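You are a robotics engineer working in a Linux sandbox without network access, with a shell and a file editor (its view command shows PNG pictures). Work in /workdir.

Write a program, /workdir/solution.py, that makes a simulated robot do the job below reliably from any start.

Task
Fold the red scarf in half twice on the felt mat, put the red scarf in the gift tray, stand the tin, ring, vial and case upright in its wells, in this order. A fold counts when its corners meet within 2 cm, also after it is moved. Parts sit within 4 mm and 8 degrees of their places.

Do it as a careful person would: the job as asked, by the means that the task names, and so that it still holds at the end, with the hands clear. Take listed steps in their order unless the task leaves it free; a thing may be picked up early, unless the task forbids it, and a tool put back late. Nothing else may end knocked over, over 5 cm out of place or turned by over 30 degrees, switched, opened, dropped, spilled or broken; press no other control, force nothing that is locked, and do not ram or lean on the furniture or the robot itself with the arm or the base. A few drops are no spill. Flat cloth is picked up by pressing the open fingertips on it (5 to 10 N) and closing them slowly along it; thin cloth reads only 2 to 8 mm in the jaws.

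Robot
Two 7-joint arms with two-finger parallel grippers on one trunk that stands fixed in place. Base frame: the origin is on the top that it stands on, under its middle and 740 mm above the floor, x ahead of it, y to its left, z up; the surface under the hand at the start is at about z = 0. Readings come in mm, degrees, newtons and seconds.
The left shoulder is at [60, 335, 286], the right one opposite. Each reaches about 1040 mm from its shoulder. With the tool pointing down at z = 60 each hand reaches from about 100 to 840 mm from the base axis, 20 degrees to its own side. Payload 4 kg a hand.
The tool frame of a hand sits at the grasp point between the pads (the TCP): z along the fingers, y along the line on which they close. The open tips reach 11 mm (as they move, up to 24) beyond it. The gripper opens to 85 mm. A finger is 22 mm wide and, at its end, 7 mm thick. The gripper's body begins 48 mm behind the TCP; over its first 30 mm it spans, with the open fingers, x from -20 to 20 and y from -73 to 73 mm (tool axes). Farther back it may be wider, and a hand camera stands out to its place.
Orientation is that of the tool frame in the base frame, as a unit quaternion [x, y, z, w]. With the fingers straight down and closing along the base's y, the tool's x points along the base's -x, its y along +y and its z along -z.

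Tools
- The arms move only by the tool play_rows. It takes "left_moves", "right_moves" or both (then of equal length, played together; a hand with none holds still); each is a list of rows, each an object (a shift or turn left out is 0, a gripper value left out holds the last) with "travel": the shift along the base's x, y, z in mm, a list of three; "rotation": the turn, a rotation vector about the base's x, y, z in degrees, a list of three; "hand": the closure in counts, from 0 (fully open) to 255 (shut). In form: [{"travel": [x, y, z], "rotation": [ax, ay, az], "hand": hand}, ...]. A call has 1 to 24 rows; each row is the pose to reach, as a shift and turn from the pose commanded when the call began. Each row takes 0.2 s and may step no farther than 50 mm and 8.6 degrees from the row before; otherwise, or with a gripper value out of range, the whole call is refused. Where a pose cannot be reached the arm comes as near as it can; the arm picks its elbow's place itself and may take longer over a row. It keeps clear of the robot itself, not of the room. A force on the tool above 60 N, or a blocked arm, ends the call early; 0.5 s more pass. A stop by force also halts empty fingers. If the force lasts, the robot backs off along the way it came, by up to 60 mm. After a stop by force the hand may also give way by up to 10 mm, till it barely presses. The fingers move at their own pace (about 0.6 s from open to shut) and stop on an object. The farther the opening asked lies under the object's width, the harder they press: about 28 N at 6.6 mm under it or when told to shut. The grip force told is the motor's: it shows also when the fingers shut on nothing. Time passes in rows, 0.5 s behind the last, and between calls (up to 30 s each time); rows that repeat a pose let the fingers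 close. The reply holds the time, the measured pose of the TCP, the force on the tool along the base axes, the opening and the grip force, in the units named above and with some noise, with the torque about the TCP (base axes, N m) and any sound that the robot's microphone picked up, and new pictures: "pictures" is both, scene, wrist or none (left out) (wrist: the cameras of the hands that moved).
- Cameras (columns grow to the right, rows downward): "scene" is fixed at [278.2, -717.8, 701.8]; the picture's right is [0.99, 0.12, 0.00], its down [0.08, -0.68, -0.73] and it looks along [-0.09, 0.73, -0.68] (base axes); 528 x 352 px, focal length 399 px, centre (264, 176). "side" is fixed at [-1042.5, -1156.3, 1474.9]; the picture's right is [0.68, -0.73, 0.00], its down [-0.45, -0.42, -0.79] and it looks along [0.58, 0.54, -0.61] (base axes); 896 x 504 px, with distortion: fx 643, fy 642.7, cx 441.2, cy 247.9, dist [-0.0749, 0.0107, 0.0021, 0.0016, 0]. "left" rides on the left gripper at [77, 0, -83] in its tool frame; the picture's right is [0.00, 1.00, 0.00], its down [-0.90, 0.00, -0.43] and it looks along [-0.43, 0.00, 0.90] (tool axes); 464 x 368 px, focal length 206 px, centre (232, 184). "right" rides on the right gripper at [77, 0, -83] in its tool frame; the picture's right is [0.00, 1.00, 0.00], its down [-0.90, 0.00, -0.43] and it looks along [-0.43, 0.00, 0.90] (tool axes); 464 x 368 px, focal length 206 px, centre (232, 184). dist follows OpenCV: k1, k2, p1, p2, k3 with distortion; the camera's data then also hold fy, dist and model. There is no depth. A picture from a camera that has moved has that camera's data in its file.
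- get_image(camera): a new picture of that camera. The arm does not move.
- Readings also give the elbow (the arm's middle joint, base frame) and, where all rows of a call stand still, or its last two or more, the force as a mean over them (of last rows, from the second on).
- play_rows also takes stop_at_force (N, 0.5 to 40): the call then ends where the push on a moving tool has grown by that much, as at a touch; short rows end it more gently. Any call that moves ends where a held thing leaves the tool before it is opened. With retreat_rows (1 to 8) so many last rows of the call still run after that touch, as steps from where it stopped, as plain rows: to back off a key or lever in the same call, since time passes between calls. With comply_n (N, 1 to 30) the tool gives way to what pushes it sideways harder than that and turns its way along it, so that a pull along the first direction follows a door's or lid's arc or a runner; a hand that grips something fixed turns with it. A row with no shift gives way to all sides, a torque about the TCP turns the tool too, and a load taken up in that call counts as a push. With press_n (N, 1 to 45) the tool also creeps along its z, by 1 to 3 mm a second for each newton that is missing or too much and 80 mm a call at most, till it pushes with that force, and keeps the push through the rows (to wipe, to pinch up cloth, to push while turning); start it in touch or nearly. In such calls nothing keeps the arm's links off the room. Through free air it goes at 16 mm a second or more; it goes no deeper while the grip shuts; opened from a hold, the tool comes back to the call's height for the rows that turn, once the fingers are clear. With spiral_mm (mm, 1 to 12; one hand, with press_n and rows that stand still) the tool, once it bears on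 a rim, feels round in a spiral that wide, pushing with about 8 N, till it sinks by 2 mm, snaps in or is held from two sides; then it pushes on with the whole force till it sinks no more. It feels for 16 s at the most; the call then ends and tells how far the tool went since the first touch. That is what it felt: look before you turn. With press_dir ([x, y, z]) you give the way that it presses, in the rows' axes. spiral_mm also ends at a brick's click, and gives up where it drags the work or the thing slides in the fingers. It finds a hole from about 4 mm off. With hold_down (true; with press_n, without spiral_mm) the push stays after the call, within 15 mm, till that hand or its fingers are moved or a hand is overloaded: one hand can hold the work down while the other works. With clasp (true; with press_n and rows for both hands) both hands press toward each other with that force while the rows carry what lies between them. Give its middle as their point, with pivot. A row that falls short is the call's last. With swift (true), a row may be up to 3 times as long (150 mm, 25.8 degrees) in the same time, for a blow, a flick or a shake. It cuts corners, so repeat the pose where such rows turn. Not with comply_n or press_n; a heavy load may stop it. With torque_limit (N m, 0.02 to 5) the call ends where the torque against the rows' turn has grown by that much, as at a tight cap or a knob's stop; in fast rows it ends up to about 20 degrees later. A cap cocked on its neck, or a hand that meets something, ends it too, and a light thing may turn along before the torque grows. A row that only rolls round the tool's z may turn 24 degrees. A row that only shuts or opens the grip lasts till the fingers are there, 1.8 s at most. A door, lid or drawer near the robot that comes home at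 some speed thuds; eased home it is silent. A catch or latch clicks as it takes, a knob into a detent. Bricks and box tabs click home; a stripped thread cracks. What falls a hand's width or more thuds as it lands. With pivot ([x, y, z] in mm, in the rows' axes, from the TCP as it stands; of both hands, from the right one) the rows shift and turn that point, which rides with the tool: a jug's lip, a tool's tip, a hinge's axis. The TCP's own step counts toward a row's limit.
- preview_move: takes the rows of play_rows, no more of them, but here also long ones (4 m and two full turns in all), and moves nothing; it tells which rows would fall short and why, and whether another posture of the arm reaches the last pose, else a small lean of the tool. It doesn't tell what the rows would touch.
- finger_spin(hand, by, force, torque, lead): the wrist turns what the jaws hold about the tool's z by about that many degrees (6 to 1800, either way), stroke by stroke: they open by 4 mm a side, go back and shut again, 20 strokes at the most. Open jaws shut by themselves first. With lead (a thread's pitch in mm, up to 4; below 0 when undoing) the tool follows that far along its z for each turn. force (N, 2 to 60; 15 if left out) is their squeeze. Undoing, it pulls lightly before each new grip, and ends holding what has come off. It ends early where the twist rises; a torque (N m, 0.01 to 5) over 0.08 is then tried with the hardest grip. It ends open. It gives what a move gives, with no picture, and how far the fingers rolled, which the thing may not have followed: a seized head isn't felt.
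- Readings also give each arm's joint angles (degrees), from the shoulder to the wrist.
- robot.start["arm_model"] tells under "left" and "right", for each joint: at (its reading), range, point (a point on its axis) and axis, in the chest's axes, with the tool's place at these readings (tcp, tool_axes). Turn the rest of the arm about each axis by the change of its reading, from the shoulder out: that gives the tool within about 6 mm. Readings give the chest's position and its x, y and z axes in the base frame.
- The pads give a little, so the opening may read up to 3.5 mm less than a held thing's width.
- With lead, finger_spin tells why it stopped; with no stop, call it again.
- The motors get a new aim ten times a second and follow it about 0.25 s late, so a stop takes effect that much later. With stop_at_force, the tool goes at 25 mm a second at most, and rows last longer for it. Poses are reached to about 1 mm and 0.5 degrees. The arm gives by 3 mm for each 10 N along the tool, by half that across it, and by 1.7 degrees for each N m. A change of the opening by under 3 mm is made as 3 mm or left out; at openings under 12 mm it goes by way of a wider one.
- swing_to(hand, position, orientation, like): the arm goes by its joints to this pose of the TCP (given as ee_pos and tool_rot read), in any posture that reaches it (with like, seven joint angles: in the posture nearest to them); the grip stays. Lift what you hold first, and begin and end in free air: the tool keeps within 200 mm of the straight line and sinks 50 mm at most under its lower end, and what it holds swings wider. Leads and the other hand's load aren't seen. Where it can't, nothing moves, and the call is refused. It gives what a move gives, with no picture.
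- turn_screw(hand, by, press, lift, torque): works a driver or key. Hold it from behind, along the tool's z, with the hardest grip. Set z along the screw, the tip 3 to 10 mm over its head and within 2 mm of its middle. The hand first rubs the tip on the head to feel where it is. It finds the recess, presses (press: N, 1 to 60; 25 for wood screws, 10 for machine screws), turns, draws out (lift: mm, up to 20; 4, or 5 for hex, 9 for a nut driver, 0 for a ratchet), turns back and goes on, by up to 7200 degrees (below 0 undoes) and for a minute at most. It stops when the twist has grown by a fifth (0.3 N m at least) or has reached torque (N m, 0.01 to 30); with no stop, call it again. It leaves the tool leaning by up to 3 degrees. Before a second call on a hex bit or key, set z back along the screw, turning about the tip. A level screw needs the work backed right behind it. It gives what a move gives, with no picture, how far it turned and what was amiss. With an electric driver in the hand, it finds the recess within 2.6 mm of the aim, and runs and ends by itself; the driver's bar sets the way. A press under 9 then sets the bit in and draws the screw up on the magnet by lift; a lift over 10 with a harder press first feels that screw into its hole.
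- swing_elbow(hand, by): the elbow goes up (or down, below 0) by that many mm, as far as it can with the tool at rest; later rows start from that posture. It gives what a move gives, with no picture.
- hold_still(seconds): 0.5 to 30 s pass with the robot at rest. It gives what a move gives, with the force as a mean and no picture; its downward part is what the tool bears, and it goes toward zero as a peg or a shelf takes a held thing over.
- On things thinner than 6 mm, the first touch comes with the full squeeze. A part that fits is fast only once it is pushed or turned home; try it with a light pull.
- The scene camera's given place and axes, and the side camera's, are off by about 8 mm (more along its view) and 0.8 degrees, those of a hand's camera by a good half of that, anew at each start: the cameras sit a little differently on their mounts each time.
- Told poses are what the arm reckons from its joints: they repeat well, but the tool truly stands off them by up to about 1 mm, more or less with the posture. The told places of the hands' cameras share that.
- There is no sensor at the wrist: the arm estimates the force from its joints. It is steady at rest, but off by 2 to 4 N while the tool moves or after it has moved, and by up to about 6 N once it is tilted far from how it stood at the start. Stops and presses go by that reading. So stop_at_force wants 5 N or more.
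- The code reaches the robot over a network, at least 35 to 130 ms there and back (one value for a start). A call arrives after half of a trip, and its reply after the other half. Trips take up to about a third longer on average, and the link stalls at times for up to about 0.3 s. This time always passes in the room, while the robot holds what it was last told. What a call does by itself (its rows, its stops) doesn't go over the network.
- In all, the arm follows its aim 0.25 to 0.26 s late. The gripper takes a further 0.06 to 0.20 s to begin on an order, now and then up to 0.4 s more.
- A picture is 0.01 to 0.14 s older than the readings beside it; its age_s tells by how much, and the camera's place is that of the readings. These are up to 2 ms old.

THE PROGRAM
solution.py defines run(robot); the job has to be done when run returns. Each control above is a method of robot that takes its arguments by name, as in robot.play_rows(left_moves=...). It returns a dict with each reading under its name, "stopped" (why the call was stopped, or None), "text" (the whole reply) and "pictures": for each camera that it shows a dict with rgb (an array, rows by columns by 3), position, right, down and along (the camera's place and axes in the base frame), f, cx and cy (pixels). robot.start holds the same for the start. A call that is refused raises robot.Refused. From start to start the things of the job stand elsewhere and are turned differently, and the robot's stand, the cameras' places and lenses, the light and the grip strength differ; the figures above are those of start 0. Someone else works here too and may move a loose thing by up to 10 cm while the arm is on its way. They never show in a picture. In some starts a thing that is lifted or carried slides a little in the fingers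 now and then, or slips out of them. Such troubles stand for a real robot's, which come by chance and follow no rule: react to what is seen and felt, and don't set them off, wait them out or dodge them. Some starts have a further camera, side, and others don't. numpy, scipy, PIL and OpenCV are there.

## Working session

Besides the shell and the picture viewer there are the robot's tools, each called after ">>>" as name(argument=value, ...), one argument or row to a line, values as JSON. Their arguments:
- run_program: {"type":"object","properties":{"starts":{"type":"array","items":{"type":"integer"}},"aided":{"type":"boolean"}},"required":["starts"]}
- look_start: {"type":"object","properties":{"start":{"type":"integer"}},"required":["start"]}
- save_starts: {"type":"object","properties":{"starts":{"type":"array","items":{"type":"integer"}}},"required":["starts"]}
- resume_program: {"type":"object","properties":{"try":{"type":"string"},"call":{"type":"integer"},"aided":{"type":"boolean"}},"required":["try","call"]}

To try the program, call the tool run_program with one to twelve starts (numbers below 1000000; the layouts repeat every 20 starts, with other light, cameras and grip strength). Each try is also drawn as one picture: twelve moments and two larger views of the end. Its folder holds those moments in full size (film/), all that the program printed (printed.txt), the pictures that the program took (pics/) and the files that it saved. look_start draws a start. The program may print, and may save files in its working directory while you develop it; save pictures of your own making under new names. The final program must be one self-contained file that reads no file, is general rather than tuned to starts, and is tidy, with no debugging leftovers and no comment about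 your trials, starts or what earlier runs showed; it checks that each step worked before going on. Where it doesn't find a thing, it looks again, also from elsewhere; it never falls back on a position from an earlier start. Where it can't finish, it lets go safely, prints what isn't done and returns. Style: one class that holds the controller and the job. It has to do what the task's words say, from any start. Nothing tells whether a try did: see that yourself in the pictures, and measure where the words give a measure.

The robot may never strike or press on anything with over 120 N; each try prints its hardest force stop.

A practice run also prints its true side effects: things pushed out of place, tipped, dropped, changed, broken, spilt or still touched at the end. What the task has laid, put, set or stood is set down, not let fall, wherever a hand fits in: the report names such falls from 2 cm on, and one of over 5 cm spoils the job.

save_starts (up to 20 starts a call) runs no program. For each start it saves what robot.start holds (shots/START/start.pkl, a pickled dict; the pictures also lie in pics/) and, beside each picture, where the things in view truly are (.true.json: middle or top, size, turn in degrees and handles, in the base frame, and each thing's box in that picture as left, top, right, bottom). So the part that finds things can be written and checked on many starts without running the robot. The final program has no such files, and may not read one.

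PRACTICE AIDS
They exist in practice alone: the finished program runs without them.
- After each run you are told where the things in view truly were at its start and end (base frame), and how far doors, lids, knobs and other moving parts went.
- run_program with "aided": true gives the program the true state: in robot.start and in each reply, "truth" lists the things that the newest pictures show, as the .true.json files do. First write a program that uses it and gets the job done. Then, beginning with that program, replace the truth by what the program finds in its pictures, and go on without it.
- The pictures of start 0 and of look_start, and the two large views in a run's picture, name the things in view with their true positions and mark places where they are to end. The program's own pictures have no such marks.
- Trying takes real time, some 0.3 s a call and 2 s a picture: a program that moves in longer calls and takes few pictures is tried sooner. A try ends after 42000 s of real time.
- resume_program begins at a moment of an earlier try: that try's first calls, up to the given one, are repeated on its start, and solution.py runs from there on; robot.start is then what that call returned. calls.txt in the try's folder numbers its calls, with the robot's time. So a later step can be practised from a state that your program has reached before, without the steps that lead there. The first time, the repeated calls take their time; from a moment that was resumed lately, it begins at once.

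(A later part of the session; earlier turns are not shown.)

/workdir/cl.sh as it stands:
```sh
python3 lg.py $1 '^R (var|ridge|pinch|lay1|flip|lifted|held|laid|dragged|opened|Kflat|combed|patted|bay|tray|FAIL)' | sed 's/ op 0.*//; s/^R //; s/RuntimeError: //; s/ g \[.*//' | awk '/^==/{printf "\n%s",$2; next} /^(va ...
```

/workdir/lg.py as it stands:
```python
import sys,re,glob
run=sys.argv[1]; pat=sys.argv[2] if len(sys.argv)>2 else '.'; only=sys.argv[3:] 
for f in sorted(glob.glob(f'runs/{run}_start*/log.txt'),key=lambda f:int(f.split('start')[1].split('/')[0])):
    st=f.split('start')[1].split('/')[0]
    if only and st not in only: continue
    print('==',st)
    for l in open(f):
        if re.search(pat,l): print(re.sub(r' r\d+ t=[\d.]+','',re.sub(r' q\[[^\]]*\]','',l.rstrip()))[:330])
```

>>> run_program(
  starts=[180,181,182,183,184,186,189,191,192,195,196,198],
  aided=true,
)

```text
start 180: the program ran to its end; ended at 206 s after 98 calls; force stops 0; side effects: none; picture: runs/210_start180/film.png
truly, at the start (base frame, mm): red scarf middle [400.0, 353.0, 3.0], its own corners [[220.0, 533.0, 3.0], [220.0, 173.0, 3.0], [580.0, 173.0, 3.0], [580.0, 533.0, 3.0]], 100% lying open; felt mat top [460.0, 373.0, 3.0], turned 90.0 degrees; gift tray top [292.0, -38.0, 4.0], turned 90.0 degrees; hair pin tin middle [81.0, -224.0, 13.0], turned -163.0 degrees; wooden scarf ring middle [187.0, -309.0, 13.0], turned 4.0 degrees; glitter vial middle [101.0, -143.0, 21.0], turned -26.0 degrees; brooch case middle [392.0, -306.0, 15.0], turned -133.0 degrees; small wicker basket middle [504.0, -79.0, 20.0], turned -91.0 degrees; gift tray middle [292.0, -78.0, 15.0], turned -90.0 degrees
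truly, at the end (base frame, mm): red scarf middle [274.0, -42.0, 10.0], its own corners [[191.0, -113.0, 7.0], [203.0, -116.0, 4.0], [197.0, -113.0, 4.0], [201.0, -108.0, 5.0]], 20% lying open; felt mat top [460.0, 373.0, 3.0], turned 90.0 degrees; gift tray top [292.0, -37.0, 4.0], turned 90.0 degrees; hair pin tin middle [81.0, -224.0, 13.0], turned -163.0 degrees; wooden scarf ring middle [187.0, -309.0, 13.0], turned 4.0 degrees; glitter vial middle [101.0, -143.0, 21.0], turned -26.0 degrees; brooch case middle [392.0, -306.0, 15.0], turned -133.0 degrees; gift tray middle [292.0, -77.0, 15.0], turned -90.0 degrees; small wicker basket middle [504.0, -72.0, 20.0], turned -93.0 degrees; folded teal t-shirt middle [345.0, 768.0, 31.0], turned -89.0 degrees; folded teal t-shirt middle [355.0, 772.0, 10.0], turned -91.0 degrees

start 181: the program ran to its end; ended at 219 s after 108 calls; force stops 0; side effects: none; picture: runs/210_start181/film.png
truly, at the start (base frame, mm): red scarf middle [400.0, 353.0, 3.0], its own corners [[220.0, 533.0, 3.0], [220.0, 173.0, 3.0], [580.0, 173.0, 3.0], [580.0, 533.0, 3.0]], 100% lying open; felt mat top [460.0, 373.0, 3.0], turned 90.0 degrees; gift tray top [292.0, -38.0, 4.0], turned 90.0 degrees; hair pin tin middle [217.0, -318.0, 13.0], turned 50.0 degrees; wooden scarf ring middle [302.0, -302.0, 13.0], turned -33.0 degrees; glitter vial middle [503.0, -315.0, 21.0], turned 84.0 degrees; brooch case middle [396.0, -309.0, 15.0], turned -169.0 degrees; gift tray middle [292.0, -78.0, 15.0], turned -90.0 degrees; small wicker basket middle [566.0, -109.0, 20.0], turned -74.0 degrees; bare hair stick middle [232.0, -447.0, 22.0], turned -90.0 degrees
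truly, at the end (base frame, mm): red scarf middle [288.0, -43.0, 10.0], its own corners [[214.0, -126.0, 18.0], [215.0, -105.0, 4.0], [217.0, -114.0, 10.0], [213.0, -113.0, 18.0]], 21% lying open; felt mat top [460.0, 373.0, 3.0], turned 90.0 degrees; gift tray top [292.0, -38.0, 4.0], turned 90.0 degrees; hair pin tin middle [217.0, -318.0, 13.0], turned 50.0 degrees; wooden scarf ring middle [302.0, -302.0, 13.0], turned -33.0 degrees; glitter vial middle [503.0, -315.0, 21.0], turned 84.0 degrees; brooch case middle [396.0, -309.0, 15.0], turned -169.0 degrees; gift tray middle [292.0, -78.0, 15.0], turned -90.0 degrees; small wicker basket middle [570.0, -104.0, 20.0], turned -74.0 degrees; folded teal t-shirt middle [345.0, 768.0, 31.0], turned -89.0 degrees; folded teal t-shirt middle [355.0, 772.0, 10.0], turned -91.0 degrees

start 182: the program ran to its end; ended at 205 s after 98 calls; force stops 0; side effects: none; picture: runs/210_start182/film.png
truly, at the start (base frame, mm): red scarf middle [400.0, 153.0, 3.0], its own corners [[220.0, 333.0, 3.0], [220.0, -27.0, 3.0], [580.0, -27.0, 3.0], [580.0, 333.0, 3.0]], 100% lying open; felt mat top [460.0, 173.0, 3.0], turned 90.0 degrees; gift tray top [292.0, -237.0, 4.0], turned 90.0 degrees; hair pin tin middle [545.0, -533.0, 13.0], turned -57.0 degrees; wooden scarf ring middle [162.0, -542.0, 13.0], turned -142.0 degrees; glitter vial middle [370.0, -502.0, 21.0], turned 82.0 degrees; brooch case middle [302.0, -531.0, 15.0], turned -171.0 degrees; bare hair stick middle [232.0, -646.0, 22.0], turned -90.0 degrees; bare hair stick middle [232.0, -684.0, 22.0], turned -90.0 degrees; hair stick pattern card middle [619.0, -845.0, 133.0], turned -90.0 degrees; bare hair stick middle [232.0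, -722.0, 22.0], turned -90.0 degrees; stick rest middle [210.0, -685.0, 11.0], turned -90.0 degrees; pearl bead middle [260.0, -830.0, 11.0], turned -90.0 degrees; small wicker basket middle [531.0, -291.0, 20.0], turned -88.0 degrees; gift tray middle [292.0, -277.0, 15.0], turned -90.0 degrees; pearl bead middle [210.0, -830.0, 11.0], turned -90.0 degrees
truly, at the end (base frame, mm): red scarf middle [270.0, -250.0, 9.0], its own corners [[187.0, -319.0, 17.0], [192.0, -319.0, 4.0], [189.0, -322.0, 5.0], [188.0, -318.0, 8.0]], 20% lying open; felt mat top [460.0, 173.0, 3.0], turned 90.0 degrees; gift tray top [292.0, -237.0, 4.0], turned 90.0 degrees; hair pin tin middle [545.0, -533.0, 13.0], turned -57.0 degrees; wooden scarf ring middle [162.0, -542.0, 13.0], turned -142.0 degrees; glitter vial middle [370.0, -502.0, 21.0], turned 82.0 degrees; brooch case middle [302.0, -531.0, 15.0], turned -171.0 degrees; gift tray middle [292.0, -277.0, 15.0], turned -90.0 degrees; small wicker basket middle [530.0, -278.0, 20.0], turned -89.0 degrees; folded teal t-shirt middle [345.0, 568.0, 31.0], turned -89.0 degrees; folded teal t-shirt middle [355.0, 572.0, 10.0], turned -91.0 degrees

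start 183: the program ran to its end; ended at 229 s after 107 calls; force stops 0; side effects: none; picture: runs/210_start183/film.png
truly, at the start (base frame, mm): red scarf middle [400.0, 353.0, 3.0], its own corners [[220.0, 533.0, 3.0], [220.0, 173.0, 3.0], [580.0, 173.0, 3.0], [580.0, 533.0, 3.0]], 100% lying open; felt mat top [460.0, 373.0, 3.0], turned 90.0 degrees; gift tray top [292.0, -38.0, 4.0], turned 90.0 degrees; hair pin tin middle [21.0, -241.0, 13.0], turned 1.0 degrees; wooden scarf ring middle [322.0, -288.0, 13.0], turned 91.0 degrees; glitter vial middle [374.0, -270.0, 21.0], turned -58.0 degrees; brooch case middle [108.0, -138.0, 15.0], turned 102.0 degrees; small wicker basket middle [523.0, -125.0, 20.0], turned -90.0 degrees; gift tray middle [292.0, -78.0, 15.0], turned -90.0 degrees; bare hair stick middle [232.0, -447.0, 22.0], turned -90.0 degrees; bare hair stick middle [232.0, -485.0, 22.0], turned -90.0 degrees; stick rest middle [210.0, -485.0, 11.0], turned -90.0 degrees; bare hair stick middle [232.0, -523.0, 22.0], turned -90.0 degrees; hair stick pattern card middle [619.0, -645.0, 133.0], turned -90.0 degrees
truly, at the end (base frame, mm): red scarf middle [254.0, -33.0, 10.0], its own corners [[186.0, -104.0, 37.0], [186.0, -99.0, 4.0], [186.0, -100.0, 5.0], [187.0, -103.0, 6.0]], 18% lying open; felt mat top [460.0, 373.0, 3.0], turned 90.0 degrees; gift tray top [292.0, -37.0, 4.0], turned 90.0 degrees; hair pin tin middle [21.0, -241.0, 13.0], turned 1.0 degrees; wooden scarf ring middle [322.0, -288.0, 13.0], turned 91.0 degrees; glitter vial middle [374.0, -270.0, 21.0], turned -58.0 degrees; brooch case middle [108.0, -138.0, 15.0], turned 102.0 degrees; gift tray middle [292.0, -77.0, 15.0], turned -90.0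 degrees; small wicker basket middle [523.0, -125.0, 20.0], turned -90.0 degrees; folded teal t-shirt middle [345.0, 768.0, 31.0], turned -89.0 degrees; folded teal t-shirt middle [355.0, 772.0, 10.0], turned -91.0 degrees

start 184: the program ran to its end; ended at 207 s after 98 calls; force stops 0; side effects: none; picture: runs/210_start184/film.png
truly, at the start (base frame, mm): red scarf middle [400.0, 53.0, 3.0], its own corners [[220.0, 233.0, 3.0], [220.0, -127.0, 3.0], [580.0, -127.0, 3.0], [580.0, 233.0, 3.0]], 100% lying open; felt mat top [460.0, 73.0, 3.0], turned 90.0 degrees; gift tray top [292.0, -338.0, 4.0], turned 90.0 degrees; hair pin tin middle [565.0, -610.0, 13.0], turned 148.0 degrees; wooden scarf ring middle [143.0, -638.0, 13.0], turned 179.0 degrees; glitter vial middle [202.0, -559.0, 21.0], turned -104.0 degrees; brooch case middle [487.0, -625.0, 15.0], turned 161.0 degrees; bare hair stick middle [232.0, -785.0, 22.0], turned -90.0 degrees; bare hair stick middle [232.0, -747.0, 22.0], turned -90.0 degrees; bare hair stick middle [232.0, -823.0, 22.0], turned -90.0 degrees; stick rest middle [210.0, -785.0, 11.0], turned -90.0 degrees; pearl bead middle [210.0, -930.0, 11.0], turned -90.0 degrees; pearl bead middle [260.0, -930.0, 11.0], turned -90.0 degrees; spacer bead middle [160.0, -930.0, 8.0], turned -90.0 degrees; bead tray middle [210.0, -1030.0, 5.0], turned -90.0 degrees; small wicker basket middle [498.0, -391.0, 20.0], turned -91.0 degrees
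truly, at the end (base frame, mm): red scarf middle [283.0, -326.0, 12.0], its own corners [[222.0, -386.0, 40.0], [200.0, -384.0, 19.0], [204.0, -394.0, 28.0], [210.0, -386.0, 32.0]], 19% lying open; felt mat top [460.0, 73.0, 3.0], turned 90.0 degrees; gift tray top [291.0, -337.0, 4.0], turned 90.0 degrees; hair pin tin middle [565.0, -610.0, 13.0], turned 148.0 degrees; wooden scarf ring middle [143.0, -638.0, 13.0], turned 179.0 degrees; glitter vial middle [202.0, -559.0, 21.0], turned -104.0 degrees; brooch case middle [487.0, -625.0, 15.0], turned 161.0 degrees; gift tray middle [291.0, -377.0, 15.0], turned -90.0 degrees; small wicker basket middle [498.0, -391.0, 20.0], turned -91.0 degrees; folded teal t-shirt middle [345.0, 468.0, 31.0], turned -89.0 degrees; folded teal t-shirt middle [355.0, 472.0, 10.0], turned -91.0 degrees

start 186: the program ran to its end; ended at 204 s after 96 calls; force stops 0; side effects: none; picture: runs/210_start186/film.png
truly, at the start (base frame, mm): red scarf middle [400.0, -47.0, 3.0], its own corners [[220.0, 133.0, 3.0], [220.0, -227.0, 3.0], [580.0, -227.0, 3.0], [580.0, 133.0, 3.0]], 100% lying open; felt mat top [460.0, -27.0, 3.0], turned 90.0 degrees; gift tray top [292.0, -438.0, 4.0], turned 90.0 degrees; hair pin tin middle [269.0, -767.0, 13.0], turned 86.0 degrees; wooden scarf ring middle [412.0, -722.0, 13.0], turned 141.0 degrees; glitter vial middle [91.0, -730.0, 21.0], turned -140.0 degrees; brooch case middle [123.0, -661.0, 15.0], turned 90.0 degrees; bare hair stick middle [232.0, -847.0, 22.0], turned -90.0 degrees; bare hair stick middle [232.0, -885.0, 22.0], turned -90.0 degrees; stick rest middle [210.0, -885.0, 11.0], turned -90.0 degrees; bare hair stick middle [232.0, -923.0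, 22.0], turned -90.0 degrees; gift tray middle [292.0, -478.0, 15.0], turned -90.0 degrees
truly, at the end (base frame, mm): red scarf middle [282.0, -443.0, 10.0], its own corners [[201.0, -527.0, 9.0], [215.0, -517.0, 4.0], [203.0, -513.0, 4.0], [215.0, -496.0, 6.0]], 21% lying open; felt mat top [460.0, -27.0, 3.0], turned 90.0 degrees; gift tray top [292.0, -437.0, 4.0], turned 90.0 degrees; hair pin tin middle [269.0, -767.0, 13.0], turned 86.0 degrees; wooden scarf ring middle [412.0, -722.0, 13.0], turned 141.0 degrees; glitter vial middle [91.0, -730.0, 21.0], turned -140.0 degrees; brooch case middle [123.0, -661.0, 15.0], turned 90.0 degrees; gift tray middle [292.0, -477.0, 15.0], turned -90.0 degrees; small wicker basket middle [496.0, -487.0, 20.0], turned -90.0 degrees; folded teal t-shirt middle [345.0, 368.0, 31.0], turned -89.0 degrees; folded teal t-shirt middle [355.0, 372.0, 10.0], turned -91.0 degrees

start 189: the program ran to its end; ended at 214 s after 98 calls; force stops 0; side effects: none; picture: runs/210_start189/film.png
truly, at the start (base frame, mm): red scarf middle [350.0, -97.0, 3.0], its own corners [[170.0, 83.0, 3.0], [170.0, -277.0, 3.0], [530.0, -277.0, 3.0], [530.0, 83.0, 3.0]], 100% lying open; felt mat top [410.0, -77.0, 3.0], turned 90.0 degrees; gift tray top [242.0, -487.0, 4.0], turned 90.0 degrees; hair pin tin middle [11.0, -748.0, 13.0], turned 102.0 degrees; wooden scarf ring middle [230.0, -786.0, 13.0], turned 177.0 degrees; glitter vial middle [86.0, -677.0, 21.0], turned -39.0 degrees; brooch case middle [464.0, -746.0, 15.0], turned -91.0 degrees; small wicker basket middle [462.0, -536.0, 20.0], turned -96.0 degrees; gift tray middle [242.0, -527.0, 15.0], turned -90.0 degrees
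truly, at the end (base frame, mm): red scarf middle [228.0, -475.0, 10.0], its own corners [[145.0, -548.0, 13.0], [142.0, -533.0, 11.0], [141.0, -540.0, 15.0], [148.0, -533.0, 14.0]], 20% lying open; felt mat top [410.0, -77.0, 3.0], turned 90.0 degrees; gift tray top [242.0, -487.0, 4.0], turned 90.0 degrees; hair pin tin middle [11.0, -748.0, 13.0], turned 102.0 degrees; wooden scarf ring middle [230.0, -786.0, 13.0], turned 177.0 degrees; glitter vial middle [86.0, -677.0, 21.0], turned -39.0 degrees; brooch case middle [464.0, -746.0, 15.0], turned -91.0 degrees; gift tray middle [242.0, -527.0, 15.0], turned -90.0 degrees; small wicker basket middle [462.0, -536.0, 20.0], turned -96.0 degrees; folded teal t-shirt middle [295.0, 318.0, 31.0], turned -89.0 degrees; folded teal t-shirt middle [305.0, 322.0, 10.0], turned -91.0 degrees; teal t-shirt middle [598.0, 402.0, 40.0], its own corners (two of the hem, then the upper outer ends) [[519.0, 397.0, 9.0], [591.0, 406.0, 9.0], [647.0, 304.0, 9.0], [543.0, 479.0, 9.0]], the middle of its top edge [682.0, 380.0, 13.0], 20% lying open; wicker basket middle [595.0, 393.0, 45.0], turned -90.0 degrees

start 191: the program ran to its end; ended at 205 s after 97 calls; force stops 0; side effects: none; picture: runs/210_start191/film.png
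truly, at the start (base frame, mm): red scarf middle [400.0, 53.0, 3.0], its own corners [[220.0, 233.0, 3.0], [220.0, -127.0, 3.0], [580.0, -127.0, 3.0], [580.0, 233.0, 3.0]], 100% lying open; felt mat top [460.0, 73.0, 3.0], turned 90.0 degrees; gift tray top [292.0, -337.0, 4.0], turned 90.0 degrees; hair pin tin middle [389.0, -616.0, 13.0], turned -72.0 degrees; wooden scarf ring middle [167.0, -580.0, 13.0], turned 93.0 degrees; glitter vial middle [100.0, -637.0, 21.0], turned 35.0 degrees; brooch case middle [513.0, -626.0, 15.0], turned 39.0 degrees; bare hair stick middle [232.0, -822.0, 22.0], turned -90.0 degrees; bare hair stick middle [232.0, -784.0, 22.0], turned -90.0 degrees; bare hair stick middle [232.0, -746.0, 22.0], turned -90.0 degrees; stick rest middle [210.0, -785.0, 11.0], turned -90.0 degrees; spacer bead middle [160.0, -930.0, 8.0], turned -90.0 degrees; pearl bead middle [210.0, -930.0, 11.0], turned -90.0 degrees; pearl bead middle [260.0, -930.0, 11.0], turned -90.0 degrees; bead tray middle [210.0, -1030.0, 5.0], turned -90.0 degrees
truly, at the end (base frame, mm): red scarf middle [285.0, -339.0, 11.0], its own corners [[206.0, -413.0, 31.0], [211.0, -407.0, 7.0], [216.0, -413.0, 16.0], [200.0, -400.0, 24.0]], 21% lying open; felt mat top [460.0, 73.0, 3.0], turned 90.0 degrees; gift tray top [292.0, -337.0, 4.0], turned 90.0 degrees; hair pin tin middle [389.0, -616.0, 13.0], turned -72.0 degrees; wooden scarf ring middle [167.0, -580.0, 13.0], turned 93.0 degrees; glitter vial middle [100.0, -637.0, 21.0], turned 35.0 degrees; brooch case middle [513.0, -626.0, 15.0], turned 39.0 degrees; gift tray middle [292.0, -377.0, 15.0], turned -90.0 degrees; small wicker basket middle [522.0, -391.0, 20.0], turned -99.0 degrees; folded teal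 t-shirt middle [345.0, 468.0, 31.0], turned -89.0 degrees; folded teal t-shirt middle [355.0, 472.0, 10.0], turned -91.0 degrees

start 192: the program ran to its end; ended at 209 s after 96 calls; force stops 0; side effects: none; picture: runs/210_start192/film.png
truly, at the start (base frame, mm): red scarf middle [350.0, 3.0, 3.0], its own corners [[170.0, 183.0, 3.0], [170.0, -177.0, 3.0], [530.0, -177.0, 3.0], [530.0, 183.0, 3.0]], 100% lying open; felt mat top [410.0, 23.0, 3.0], turned 90.0 degrees; gift tray top [242.0, -388.0, 4.0], turned 90.0 degrees; hair pin tin middle [75.0, -614.0, 13.0], turned 163.0 degrees; wooden scarf ring middle [369.0, -690.0, 13.0], turned 30.0 degrees; glitter vial middle [468.0, -695.0, 21.0], turned -77.0 degrees; brooch case middle [290.0, -664.0, 15.0], turned -11.0 degrees; bare hair stick middle [182.0, -797.0, 22.0], turned -90.0 degrees; bare hair stick middle [182.0, -835.0, 22.0], turned -90.0 degrees; stick rest middle [160.0, -835.0, 11.0], turned -90.0 degrees; bare hair stick middle [182.0, -873.0, 22.0], turned -90.0 degrees; gift tray middle [242.0, -428.0, 15.0], turned -90.0 degrees
truly, at the end (base frame, mm): red scarf middle [226.0, -396.0, 14.0], its own corners [[155.0, -464.0, 19.0], [166.0, -468.0, 9.0], [154.0, -469.0, 11.0], [166.0, -463.0, 12.0]], 19% lying open; felt mat top [410.0, 23.0, 3.0], turned 90.0 degrees; gift tray top [242.0, -388.0, 4.0], turned 90.0 degrees; hair pin tin middle [75.0, -614.0, 13.0], turned 163.0 degrees; wooden scarf ring middle [369.0, -690.0, 13.0], turned 30.0 degrees; glitter vial middle [468.0, -695.0, 21.0], turned -77.0 degrees; brooch case middle [290.0, -664.0, 15.0], turned -11.0 degrees; gift tray middle [242.0, -428.0, 15.0], turned -90.0 degrees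; small wicker basket middle [457.0, -438.0, 20.0], turned -92.0 degrees; folded teal t-shirt middle [295.0, 418.0, 31.0], turned -89.0 degrees; folded teal t-shirt middle [305.0, 422.0, 10.0], turned -91.0 degrees; teal t-shirt middle [598.0, 502.0, 40.0], its own corners (two of the hem, then the upper outer ends) [[519.0, 497.0, 9.0], [591.0, 506.0, 9.0], [647.0, 403.0, 9.0], [543.0, 579.0, 9.0]], the middle of its top edge [682.0, 479.0, 13.0], 20% lying open; wicker basket middle [595.0, 492.0, 45.0], turned -90.0 degrees

start 195: the program ran to its end; ended at 204 s after 97 calls; force stops 0; side effects: none; picture: runs/210_start195/film.png
truly, at the start (base frame, mm): red scarf middle [350.0, 3.0, 3.0], its own corners [[170.0, 183.0, 3.0], [170.0, -177.0, 3.0], [530.0, -177.0, 3.0], [530.0, 183.0, 3.0]], 100% lying open; felt mat top [410.0, 23.0, 3.0], turned 90.0 degrees; gift tray top [242.0, -387.0, 4.0], turned 90.0 degrees; hair pin tin middle [44.0, -629.0, 13.0], turned 74.0 degrees; wooden scarf ring middle [260.0, -647.0, 13.0], turned -21.0 degrees; glitter vial middle [366.0, -710.0, 21.0], turned 144.0 degrees; brooch case middle [429.0, -690.0, 15.0], turned -3.0 degrees; bare hair stick middle [182.0, -796.0, 22.0], turned -90.0 degrees; bare hair stick middle [182.0, -834.0, 22.0], turned -90.0 degrees; stick rest middle [160.0, -835.0, 11.0], turned -90.0 degrees; bare hair stick middle [182.0, -872.0, 22.0], turned -90.0 degrees; gift tray middle [242.0, -427.0, 15.0], turned -90.0 degrees
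truly, at the end (base frame, mm): red scarf middle [236.0, -390.0, 10.0], its own corners [[146.0, -455.0, 12.0], [162.0, -456.0, 8.0], [158.0, -458.0, 8.0], [159.0, -452.0, 14.0]], 20% lying open; gift tray top [242.0, -387.0, 4.0], turned 90.0 degrees; hair pin tin middle [44.0, -629.0, 13.0], turned 74.0 degrees; wooden scarf ring middle [260.0, -647.0, 13.0], turned -21.0 degrees; glitter vial middle [366.0, -710.0, 21.0], turned 144.0 degrees; brooch case middle [429.0, -690.0, 15.0], turned -3.0 degrees; gift tray middle [242.0, -427.0, 15.0], turned -90.0 degrees; small wicker basket middle [490.0, -452.0, 20.0], turned -93.0 degrees; folded teal t-shirt middle [295.0, 418.0, 31.0], turned -89.0 degrees; folded teal t-shirt middle [305.0, 422.0, 10.0], turned -91.0 degrees; teal t-shirt middle [598.0, 502.0, 40.0], its own corners (two of the hem, then the upper outer ends) [[519.0, 497.0, 9.0], [591.0, 506.0, 9.0], [647.0, 404.0, 9.0], [543.0, 579.0, 9.0]], the middle of its top edge [682.0, 480.0, 13.0], 20% lying open; wicker basket middle [595.0, 493.0, 45.0], turned -90.0 degrees

start 196: the program ran to its end; ended at 206 s after 98 calls; force stops 0; side effects: none; picture: runs/210_start196/film.png
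truly, at the start (base frame, mm): red scarf middle [400.0, 303.0, 3.0], its own corners [[220.0, 483.0, 3.0], [220.0, 123.0, 3.0], [580.0, 123.0, 3.0], [580.0, 483.0, 3.0]], 100% lying open; felt mat top [460.0, 323.0, 3.0], turned 90.0 degrees; gift tray top [292.0, -87.0, 4.0], turned 90.0 degrees; hair pin tin middle [237.0, -346.0, 13.0], turned -85.0 degrees; wooden scarf ring middle [433.0, -378.0, 13.0], turned 1.0 degrees; glitter vial middle [605.0, -348.0, 21.0], turned -138.0 degrees; brooch case middle [329.0, -384.0, 15.0], turned 121.0 degrees; small wicker basket middle [496.0, -137.0, 20.0], turned -90.0 degrees; gift tray middle [292.0, -127.0, 15.0], turned -90.0 degrees; bare hair stick middle [232.0, -496.0, 22.0], turned -90.0 degrees
truly, at the end (base frame, mm): red scarf middle [274.0, -59.0, 12.0], its own corners [[194.0, -122.0, 30.0], [186.0, -113.0, 10.0], [187.0, -118.0, 12.0], [193.0, -115.0, 17.0]], 19% lying open; felt mat top [460.0, 323.0, 3.0], turned 90.0 degrees; gift tray top [292.0, -87.0, 4.0], turned 90.0 degrees; hair pin tin middle [237.0, -346.0, 13.0], turned -85.0 degrees; wooden scarf ring middle [433.0, -378.0, 13.0], turned 1.0 degrees; glitter vial middle [605.0, -348.0, 21.0], turned -138.0 degrees; brooch case middle [329.0, -384.0, 15.0], turned 121.0 degrees; gift tray middle [292.0, -127.0, 15.0], turned -90.0 degrees; small wicker basket middle [493.0, -127.0, 20.0], turned -92.0 degrees; folded teal t-shirt middle [345.0, 718.0, 31.0], turned -89.0 degrees; folded teal t-shirt middle [355.0, 722.0, 10.0], turned -91.0 degrees

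start 198: the program ran to its end; ended at 218 s after 98 calls; force stops 0; side effects: none; picture: runs/210_start198/film.png
truly, at the start (base frame, mm): red scarf middle [350.0, 353.0, 3.0], its own corners [[170.0, 533.0, 3.0], [170.0, 173.0, 3.0], [530.0, 173.0, 3.0], [530.0, 533.0, 3.0]], 100% lying open; felt mat top [410.0, 373.0, 3.0], turned 90.0 degrees; gift tray top [242.0, -37.0, 4.0], turned 90.0 degrees; hair pin tin middle [373.0, -303.0, 13.0], turned -97.0 degrees; wooden scarf ring middle [189.0, -349.0, 13.0], turned 143.0 degrees; glitter vial middle [449.0, -348.0, 21.0], turned 24.0 degrees; brooch case middle [179.0, -275.0, 15.0], turned -66.0 degrees; small wicker basket middle [482.0, -85.0, 20.0], turned -90.0 degrees; gift tray middle [242.0, -77.0, 15.0], turned -90.0 degrees; bare hair stick middle [182.0, -446.0, 22.0], turned -90.0 degrees; bare hair stick middle [182.0, -484.0, 22.0], turned -90.0 degrees
truly, at the end (base frame, mm): red scarf middle [229.0, -34.0, 10.0], its own corners [[179.0, -127.0, 14.0], [167.0, -116.0, 5.0], [159.0, -120.0, 4.0], [173.0, -124.0, 15.0]], 19% lying open; felt mat top [410.0, 373.0, 3.0], turned 90.0 degrees; gift tray top [242.0, -37.0, 4.0], turned 90.0 degrees; hair pin tin middle [373.0, -303.0, 13.0], turned -97.0 degrees; wooden scarf ring middle [189.0, -349.0, 13.0], turned 143.0 degrees; glitter vial middle [449.0, -348.0, 21.0], turned 24.0 degrees; brooch case middle [179.0, -275.0, 15.0], turned -66.0 degrees; gift tray middle [242.0, -77.0, 15.0], turned -90.0 degrees; small wicker basket middle [481.0, -79.0, 20.0], turned -91.0 degrees; folded teal t-shirt middle [295.0, 768.0, 31.0], turned -89.0 degrees; folded teal t-shirt middle [305.0, 772.0, 10.0],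 turned -91.0 degrees
```

```bash
cd /workdir; sh cl.sh 210 | cut -c1-150; python3 dev/baycrop.py 210 release 0; cp t1.png t2.png; python3 dev/baycrop.py 210 release 1
```

```text
180 15.8 17.3; l6.6 r3.1 [1.4, 1.4]; [159,157,158,164] d [-5,5] [-1,5];
   flip [-170,-3] [[2,0],[-2,12],[-3,6],[0,7]] z [4,3,4,4] max 13 top 23
   lifted 0.00 w2.2 [[1,11],[1,11],[0,5],[-2,14]] z [14,12,16,14] max 9 top 104
   held [[26,4],[32,10],[30,1],[24,7]] max 12 w 2.2 2.2 mid [-21,60,-39]
   laid [[22,4],[27,8],[27,1],[20,6]] max 21 w 2.2 2.2 mid [52,-4,-24]
   dragged [[22,4],[24,9],[28,3],[18,7]] max 22 w 85.3 2.2 mid [-10,-272,-184]
   opened [[9,0],[-3,-2],[-6,-2],[1,4]] z [30,11,18,16] max 23 top 40
   Kflat [[2,-2],[0,-2],[-4,-2],[2,5]] z [21,10,16,14] max 11 top 35
   patted [[-2,-2],[2,-2],[-4,-2],[2,6]] z [13,8,11,11] max 10 top 26 bay [-98,65,-101,84]
   tray [[-7,0],[5,-4],[-1,0],[3,4]] z [7,4,4,5] max 13 top 33
181 17.6 17.7; l5.5 r1.7 r12.9 [1.6, 1.6]; [160,145,152,163] d [-3,1] [-7,1];
   flip [-171,6] [[-1,1],[-4,23],[1,21],[-7,0]] z [3,3,4,3] max 23 top 28
   lifted 0.00 w2.0 [[-4,5],[-3,22],[0,20],[-13,2]] z [10,3,4,12] max 24 top 100
   held [[32,11],[25,25],[28,20],[23,9]] max 17 w 2.0 2.0 mid [-19,65,-40]
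   laid [[32,11],[13,31],[26,15],[22,9]] max 34 w 2.0 2.0 mid [61,-5,-25]
   dragged [[32,11],[12,30],[27,18],[23,9]] max 33 w 85.2 2.0 mid [-4,-273,-185]
   opened [[4,-9],[-7,10],[0,-1],[2,1]] z [21,4,17,24] max 28 top 41
   Kflat [[2,-10],[-4,8],[2,-2],[0,2]] z [23,4,16,25] max 27 top 34
   patted [[0,-11],[0,9],[2,0],[-2,2]] z [21,4,11,20] max 26 top 35 bay [-82,80,-96,88]
   tray [[-1,-12],[0,10],[2,0],[-2,2]] z [18,4,10,18] max 25 top 35
182 22.7 23.1; l4.3 r5.4 [1.7, 1.7]; [159,161,161,163] d [-4,5] [0,4];
   flip [-173,-4] [[1,1],[1,16],[0,12],[-3,0]] z [4,3,4,3] max 16 top 27
   lifted 0.00 w2.0 [[-1,10],[2,15],[0,10],[-7,7]] z [14,10,13,16] max 13 top 110
   held [[30,9],[28,9],[31,4],[25,4]] max 8 w 2.0 2.0 mid [-19,60,-39]
   laid [[31,10],[28,10],[30,6],[23,5]] max 9 w 2.0 2.0 mid [48,-7,-25]
   dragged [[30,10],[28,9],[30,6],[24,4]] max 8 w 85.1 2.0 mid [-14,-272,-185]
   opened [[12,-8],[-2,2],[-4,-1],[-4,6]] z [23,25,28,28] max 22 top 40
   Kflat [[16,-5],[-3,1],[-7,-1],[-6,6]] z [34,17,19,19] max 29 top 34
   patted [[6,-5],[0,1],[-4,-1],[-2,6]] z [25,16,17,17] max 16 top 28 bay [-108,63,-109,74]
   tray [[-2,0],[3,0],[0,-2],[-1,2]] z [17,4,5,8] max 14 top 30
183 26.2 27.9; l6.0 r2.0 r7.6 [1.6, 1.6]; [159,145,154,160] d [-1,3] [-9,3];
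   flip [-177,-6] [[0,1],[-14,5],[-9,3],[-5,1]] z [5,3,4,4] max 15 top 24
   lifted 0.03 w1.9 [[-12,-3],[-21,-1],[-18,-5],[-18,-4]] z [15,13,15,15] max 9 top 111
   held [[30,3],[23,8],[24,1],[23,2]] max 9 w 1.9 1.9 mid [-16,63,-35]
   laid [[30,4],[22,8],[22,4],[22,4]] max 9 w 1.9 1.9 mid [54,-4,-23]
   dragged [[30,4],[22,9],[22,4],[22,4]] max 9 w 85.1 1.9 mid [-7,-271,-183]
   opened [[6,-6],[-1,2],[-2,1],[-2,2]] z [28,6,16,17] max 24 top 40
   Kflat [[-10,6],[6,-2],[2,-2],[2,-3]] z [29,4,5,7] max 31 top 39
   patted [[-12,7],[6,-2],[3,-2],[3,-3]] z [30,4,6,7] max 33 top 41 bay [-118,37,-94,91]
   tray [[0,-2],[0,2],[0,2],[1,-2]] z [37,4,5,6] max 33 top 40
184 32.7 28.9; l5.1 r6.4 [1.7, 1.7]; [160,161,162,161] d [-1,4] [-1,4];
   flip [-175,0] [[-3,0],[0,21],[0,17],[-6,4]] z [4,3,4,3] max 21 top 27
   lifted 0.00 w2.0 [[-4,12],[-6,17],[-4,14],[-13,12]] z [17,14,15,18] max 10 top 106
   held [[23,3],[21,5],[26,2],[21,2]] max 20 w 2.0 2.0 mid [-16,63,-35]
   laid [[24,3],[14,5],[25,3],[20,2]] max 23 w 2.0 2.0 mid [53,-1,-23]
   dragged [[24,4],[14,5],[25,3],[20,3]] max 23 w 84.7 2.0 mid [-6,-312,-182]
   opened [[13,-4],[-11,5],[-3,-4],[1,2]] z [34,21,30,32] max 29 top 41
   Kflat [[13,2],[-9,3],[-5,-7],[0,2]] z [40,19,28,32] max 30 top 40
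   patted [[13,1],[-9,3],[-5,-7],[1,2]] z [40,19,28,32] max 30 top 40 bay [-99,79,-88,97]
   tray [[13,2],[-9,4],[-5,-6],[1,2]] z [40,19,28,32] max 30 top 40
186 33.2 33.8; l5.2 r5.3 [1.4, 1.4]; [159,160,162,161] d [-2,4] [-2,4];
   flip [-179,-6] [[0,1],[-4,15],[-3,11],[-36,20]] z [3,3,4,9] max 41 top 28
   lifted 0.00 w2.2 [[-5,3],[-5,14],[-6,10],[-39,20]] z [18,13,15,27] max 39 top 110
   held [[28,1],[27,13],[23,6],[-8,13]] max 39 w 2.2 2.2 mid [-21,62,-37]
   laid [[25,0],[26,13],[23,5],[-7,13]] max 36 w 2.2 2.2 mid [56,-1,-24]
   dragged [[27,1],[27,13],[23,5],[-7,14]] max 37 w 85.0 2.2 mid [-5,-358,-186]
   opened [[2,-8],[0,-9],[-7,-6],[4,24]] z [32,14,20,17] max 35 top 35
   Kflat [[2,-10],[0,-8],[-6,-6],[4,23]] z [35,14,23,17] max 38 top 35
   patted [[-4,-13],[4,-6],[-6,-3],[6,23]] z [24,14,18,15] max 38 top 33 bay [-95,72,-93,91]
   tray [[-8,-14],[6,-4],[-6,0],[6,17]] z [9,4,4,6] max 34 top 34
189 26.3 23.2; l4.3 r4.9 [1.6, 1.6]; [158,162,162,161] d [-3,4] [0,4];
   flip [-177,-1] [[0,1],[0,18],[-1,14],[-1,8]] z [3,3,3,3] max 17 top 28
   lifted 0.00 w1.9 [[-5,9],[-2,15],[-4,9],[-10,13]] z [11,8,10,12] max 9 top 110
   held [[24,5],[22,6],[26,1],[20,6]] max 16 w 1.9 1.9 mid [-16,62,-37]
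   laid [[25,5],[18,5],[24,2],[19,6]] max 16 w 1.9 1.9 mid [52,-3,-25]
   dragged [[29,6],[20,5],[25,3],[19,7]] max 14 w 85.1 1.9 mid [-34,-386,-185]
   opened [[12,-7],[-6,3],[-5,-2],[0,5]] z [30,22,27,25] max 22 top 37
   Kflat [[11,-8],[-5,3],[-5,-2],[0,6]] z [34,21,25,24] max 23 top 34
   patted [[4,-9],[-2,4],[-4,-2],[2,7]] z [26,19,23,22] max 17 top 32 bay [-102,72,-84,99]
   tray [[1,-10],[-2,6],[-3,-2],[4,6]] z [13,11,15,14] max 15 top 33
191 31.3 31.4; l6.3 r7.4 [1.6, 1.6]; [160,161,162,162] d [-2,4] [-1,3];
   flip [-173,5] [[-3,2],[2,27],[2,23],[-12,1]] z [3,3,4,3] max 30 top 31
   lifted 0.00 w1.9 [[-3,11],[3,26],[2,22],[-16,6]] z [16,9,10,20] max 30 top 103
   held [[28,2],[31,17],[28,11],[19,-3]] max 24 w 1.9 1.9 mid [-16,62,-38]
   laid [[28,3],[21,16],[25,12],[16,-2]] max 21 w 1.9 1.9 mid [56,-5,-24]
   dragged [[28,3],[18,15],[25,12],[17,-3]] max 21 w 85.1 1.9 mid [-7,-313,-184]
   opened [[3,-5],[-2,0],[6,-4],[-7,8]] z [27,11,21,32] max 23 top 42
   Kflat [[9,-4],[-3,-1],[4,-4],[-11,10]] z [39,10,21,33] max 32 top 39
   patted [[0,-5],[2,1],[7,-5],[-9,9]] z [33,8,17,25] max 26 top 33 bay [-101,79,-96,88]
   tray [[-2,-5],[3,1],[8,-5],[-8,8]] z [31,7,16,24] max 25 top 33
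192 31.5 32.9; l6.9 r7.3 [1.7, 1.7]; [149,162,158,160] d [-11,10] [4,10];
   flip [-169,-10] [[-2,10],[1,11],[-3,0],[-11,4]] z [14,3,3,4] max 15 top 37
   lifted 0.00 w1.7 [[-9,21],[2,13],[-4,4],[-15,14]] z [20,9,11,15] max 20 top 104
   held [[19,21],[26,14],[27,3],[18,17]] max 19 w 1.7 1.9 mid [-20,58,-37]
   laid [[20,21],[22,13],[27,5],[17,18]] max 18 w 1.7 1.9 mid [47,-1,-21]
   dragged [[20,21],[25,12],[27,5],[17,18]] max 18 w 85.2 1.9 mid [-38,-338,-182]
   opened [[7,2],[-3,-2],[-7,-5],[3,6]] z [15,18,25,17] max 19 top 50
   Kflat [[8,1],[2,-3],[-8,-4],[0,5]] z [28,16,22,21] max 18 top 43
   patted [[2,1],[4,-3],[-8,-4],[1,6]] z [23,11,14,16] max 14 top 41 bay [-98,61,-97,82]
   tray [[-5,2],[6,-2],[-6,-3],[6,3]] z [19,9,11,12] max 15 top 40
195 17.0 16.7; l5.5 r3.4 [1.5, 1.5]; [161,160,161,161] d [0,3] [-1,3];
   flip [-172,-2] [[0,1],[-1,19],[0,15],[-1,7]] z [9,4,4,8] max 19 top 27
   lifted 0.00 w1.9 [[-4,5],[0,18],[-6,9],[-10,6]] z [11,4,9,12] max 18 top 107
   held [[30,6],[28,15],[23,11],[20,4]] max 21 w 1.9 1.9 mid [-19,64,-39]
   laid [[30,6],[22,13],[14,10],[18,5]] max 22 w 1.5 1.9 mid [54,-2,-23]
   dragged [[29,6],[25,18],[19,10],[18,5]] max 21 w 85.1 1.9 mid [-32,-341,-184]
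   opened [[4,-8],[-4,2],[-4,2],[4,4]] z [22,13,14,24] max 16 top 41
   Kflat [[8,-2],[-1,0],[-5,-2],[-1,4]] z [38,7,6,20] max 35 top 38
   patted [[2,-2],[2,0],[-2,-2],[0,4]] z [36,8,7,17] max 29 top 36 bay [-95,75,-95,85]
   tray [[-10,0],[6,-1],[2,-3],[3,3]] z [12,8,8,14] max 17 top 31
196 20.3 20.4; l4.4 r3.9 [1.6, 1.6]; [159,146,153,159] d [0,1] [-7,1];
   flip [-170,-2] [[2,1],[-7,16],[-3,14],[-6,2]] z [3,3,4,3] max 17 top 28
   lifted 0.00 w1.9 [[-5,18],[-10,14],[-9,13],[-12,17]] z [4,5,6,7] max 8 top 104
   held [[36,12],[29,7],[32,5],[27,9]] max 9 w 1.9 1.9 mid [-16,63,-35]
   laid [[36,11],[26,8],[29,3],[26,9]] max 13 w 1.9 1.9 mid [51,-8,-22]
   dragged [[35,11],[27,8],[29,5],[27,8]] max 12 w 85.2 1.9 mid [-11,-273,-182]
   opened [[12,-9],[-9,5],[-5,1],[3,2]] z [15,11,17,17] max 26 top 42
   Kflat [[4,-5],[-4,4],[-3,-1],[3,2]] z [30,10,12,17] max 23 top 38
   patted [[4,-5],[-4,4],[-3,-1],[3,2]] z [30,10,12,17] max 23 top 38 bay [-109,76,-71,105]
   tray [[4,-5],[-4,4],[-3,-1],[3,2]] z [30,10,12,17] max 23 top 38
198 32.5 32.0; l3.6 r6.6 [1.6, 1.6]; [145,147,157,164] d [-19,7] [-10,7];
   flip [-187,3] [[-10,0],[-17,15],[-10,6],[0,7]] z [4,3,4,3] max 19 top 37
   lifted 0.00 w2.0 [[-21,10],[-28,10],[-23,0],[-20,10]] z [15,17,20,14] max 12 top 113
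   held [[29,11],[24,8],[29,-5],[29,7]] max 16 w 2.0 2.0 mid [-17,61,-37]
   laid [[30,13],[24,9],[27,-3],[30,9]] max 16 w 2.0 2.0 mid [48,0,-24]
   dragged [[30,13],[23,9],[26,-3],[29,9]] max 16 w 85.2 2.0 mid [-37,-264,-182]
   opened [[13,-4],[-4,4],[-13,2],[4,-2]] z [18,11,12,18] max 27 top 42
   Kflat [[12,-4],[-4,6],[-12,0],[3,-2]] z [29,5,4,20] max 35 top 43
   patted [[10,-5],[-2,6],[-10,1],[2,-1]] z [22,5,4,19] max 28 top 44 bay [-79,74,-87,100]
   tray [[10,-5],[-2,6],[-10,2],[4,-2]] z [14,5,4,15] max 23 top 44
```

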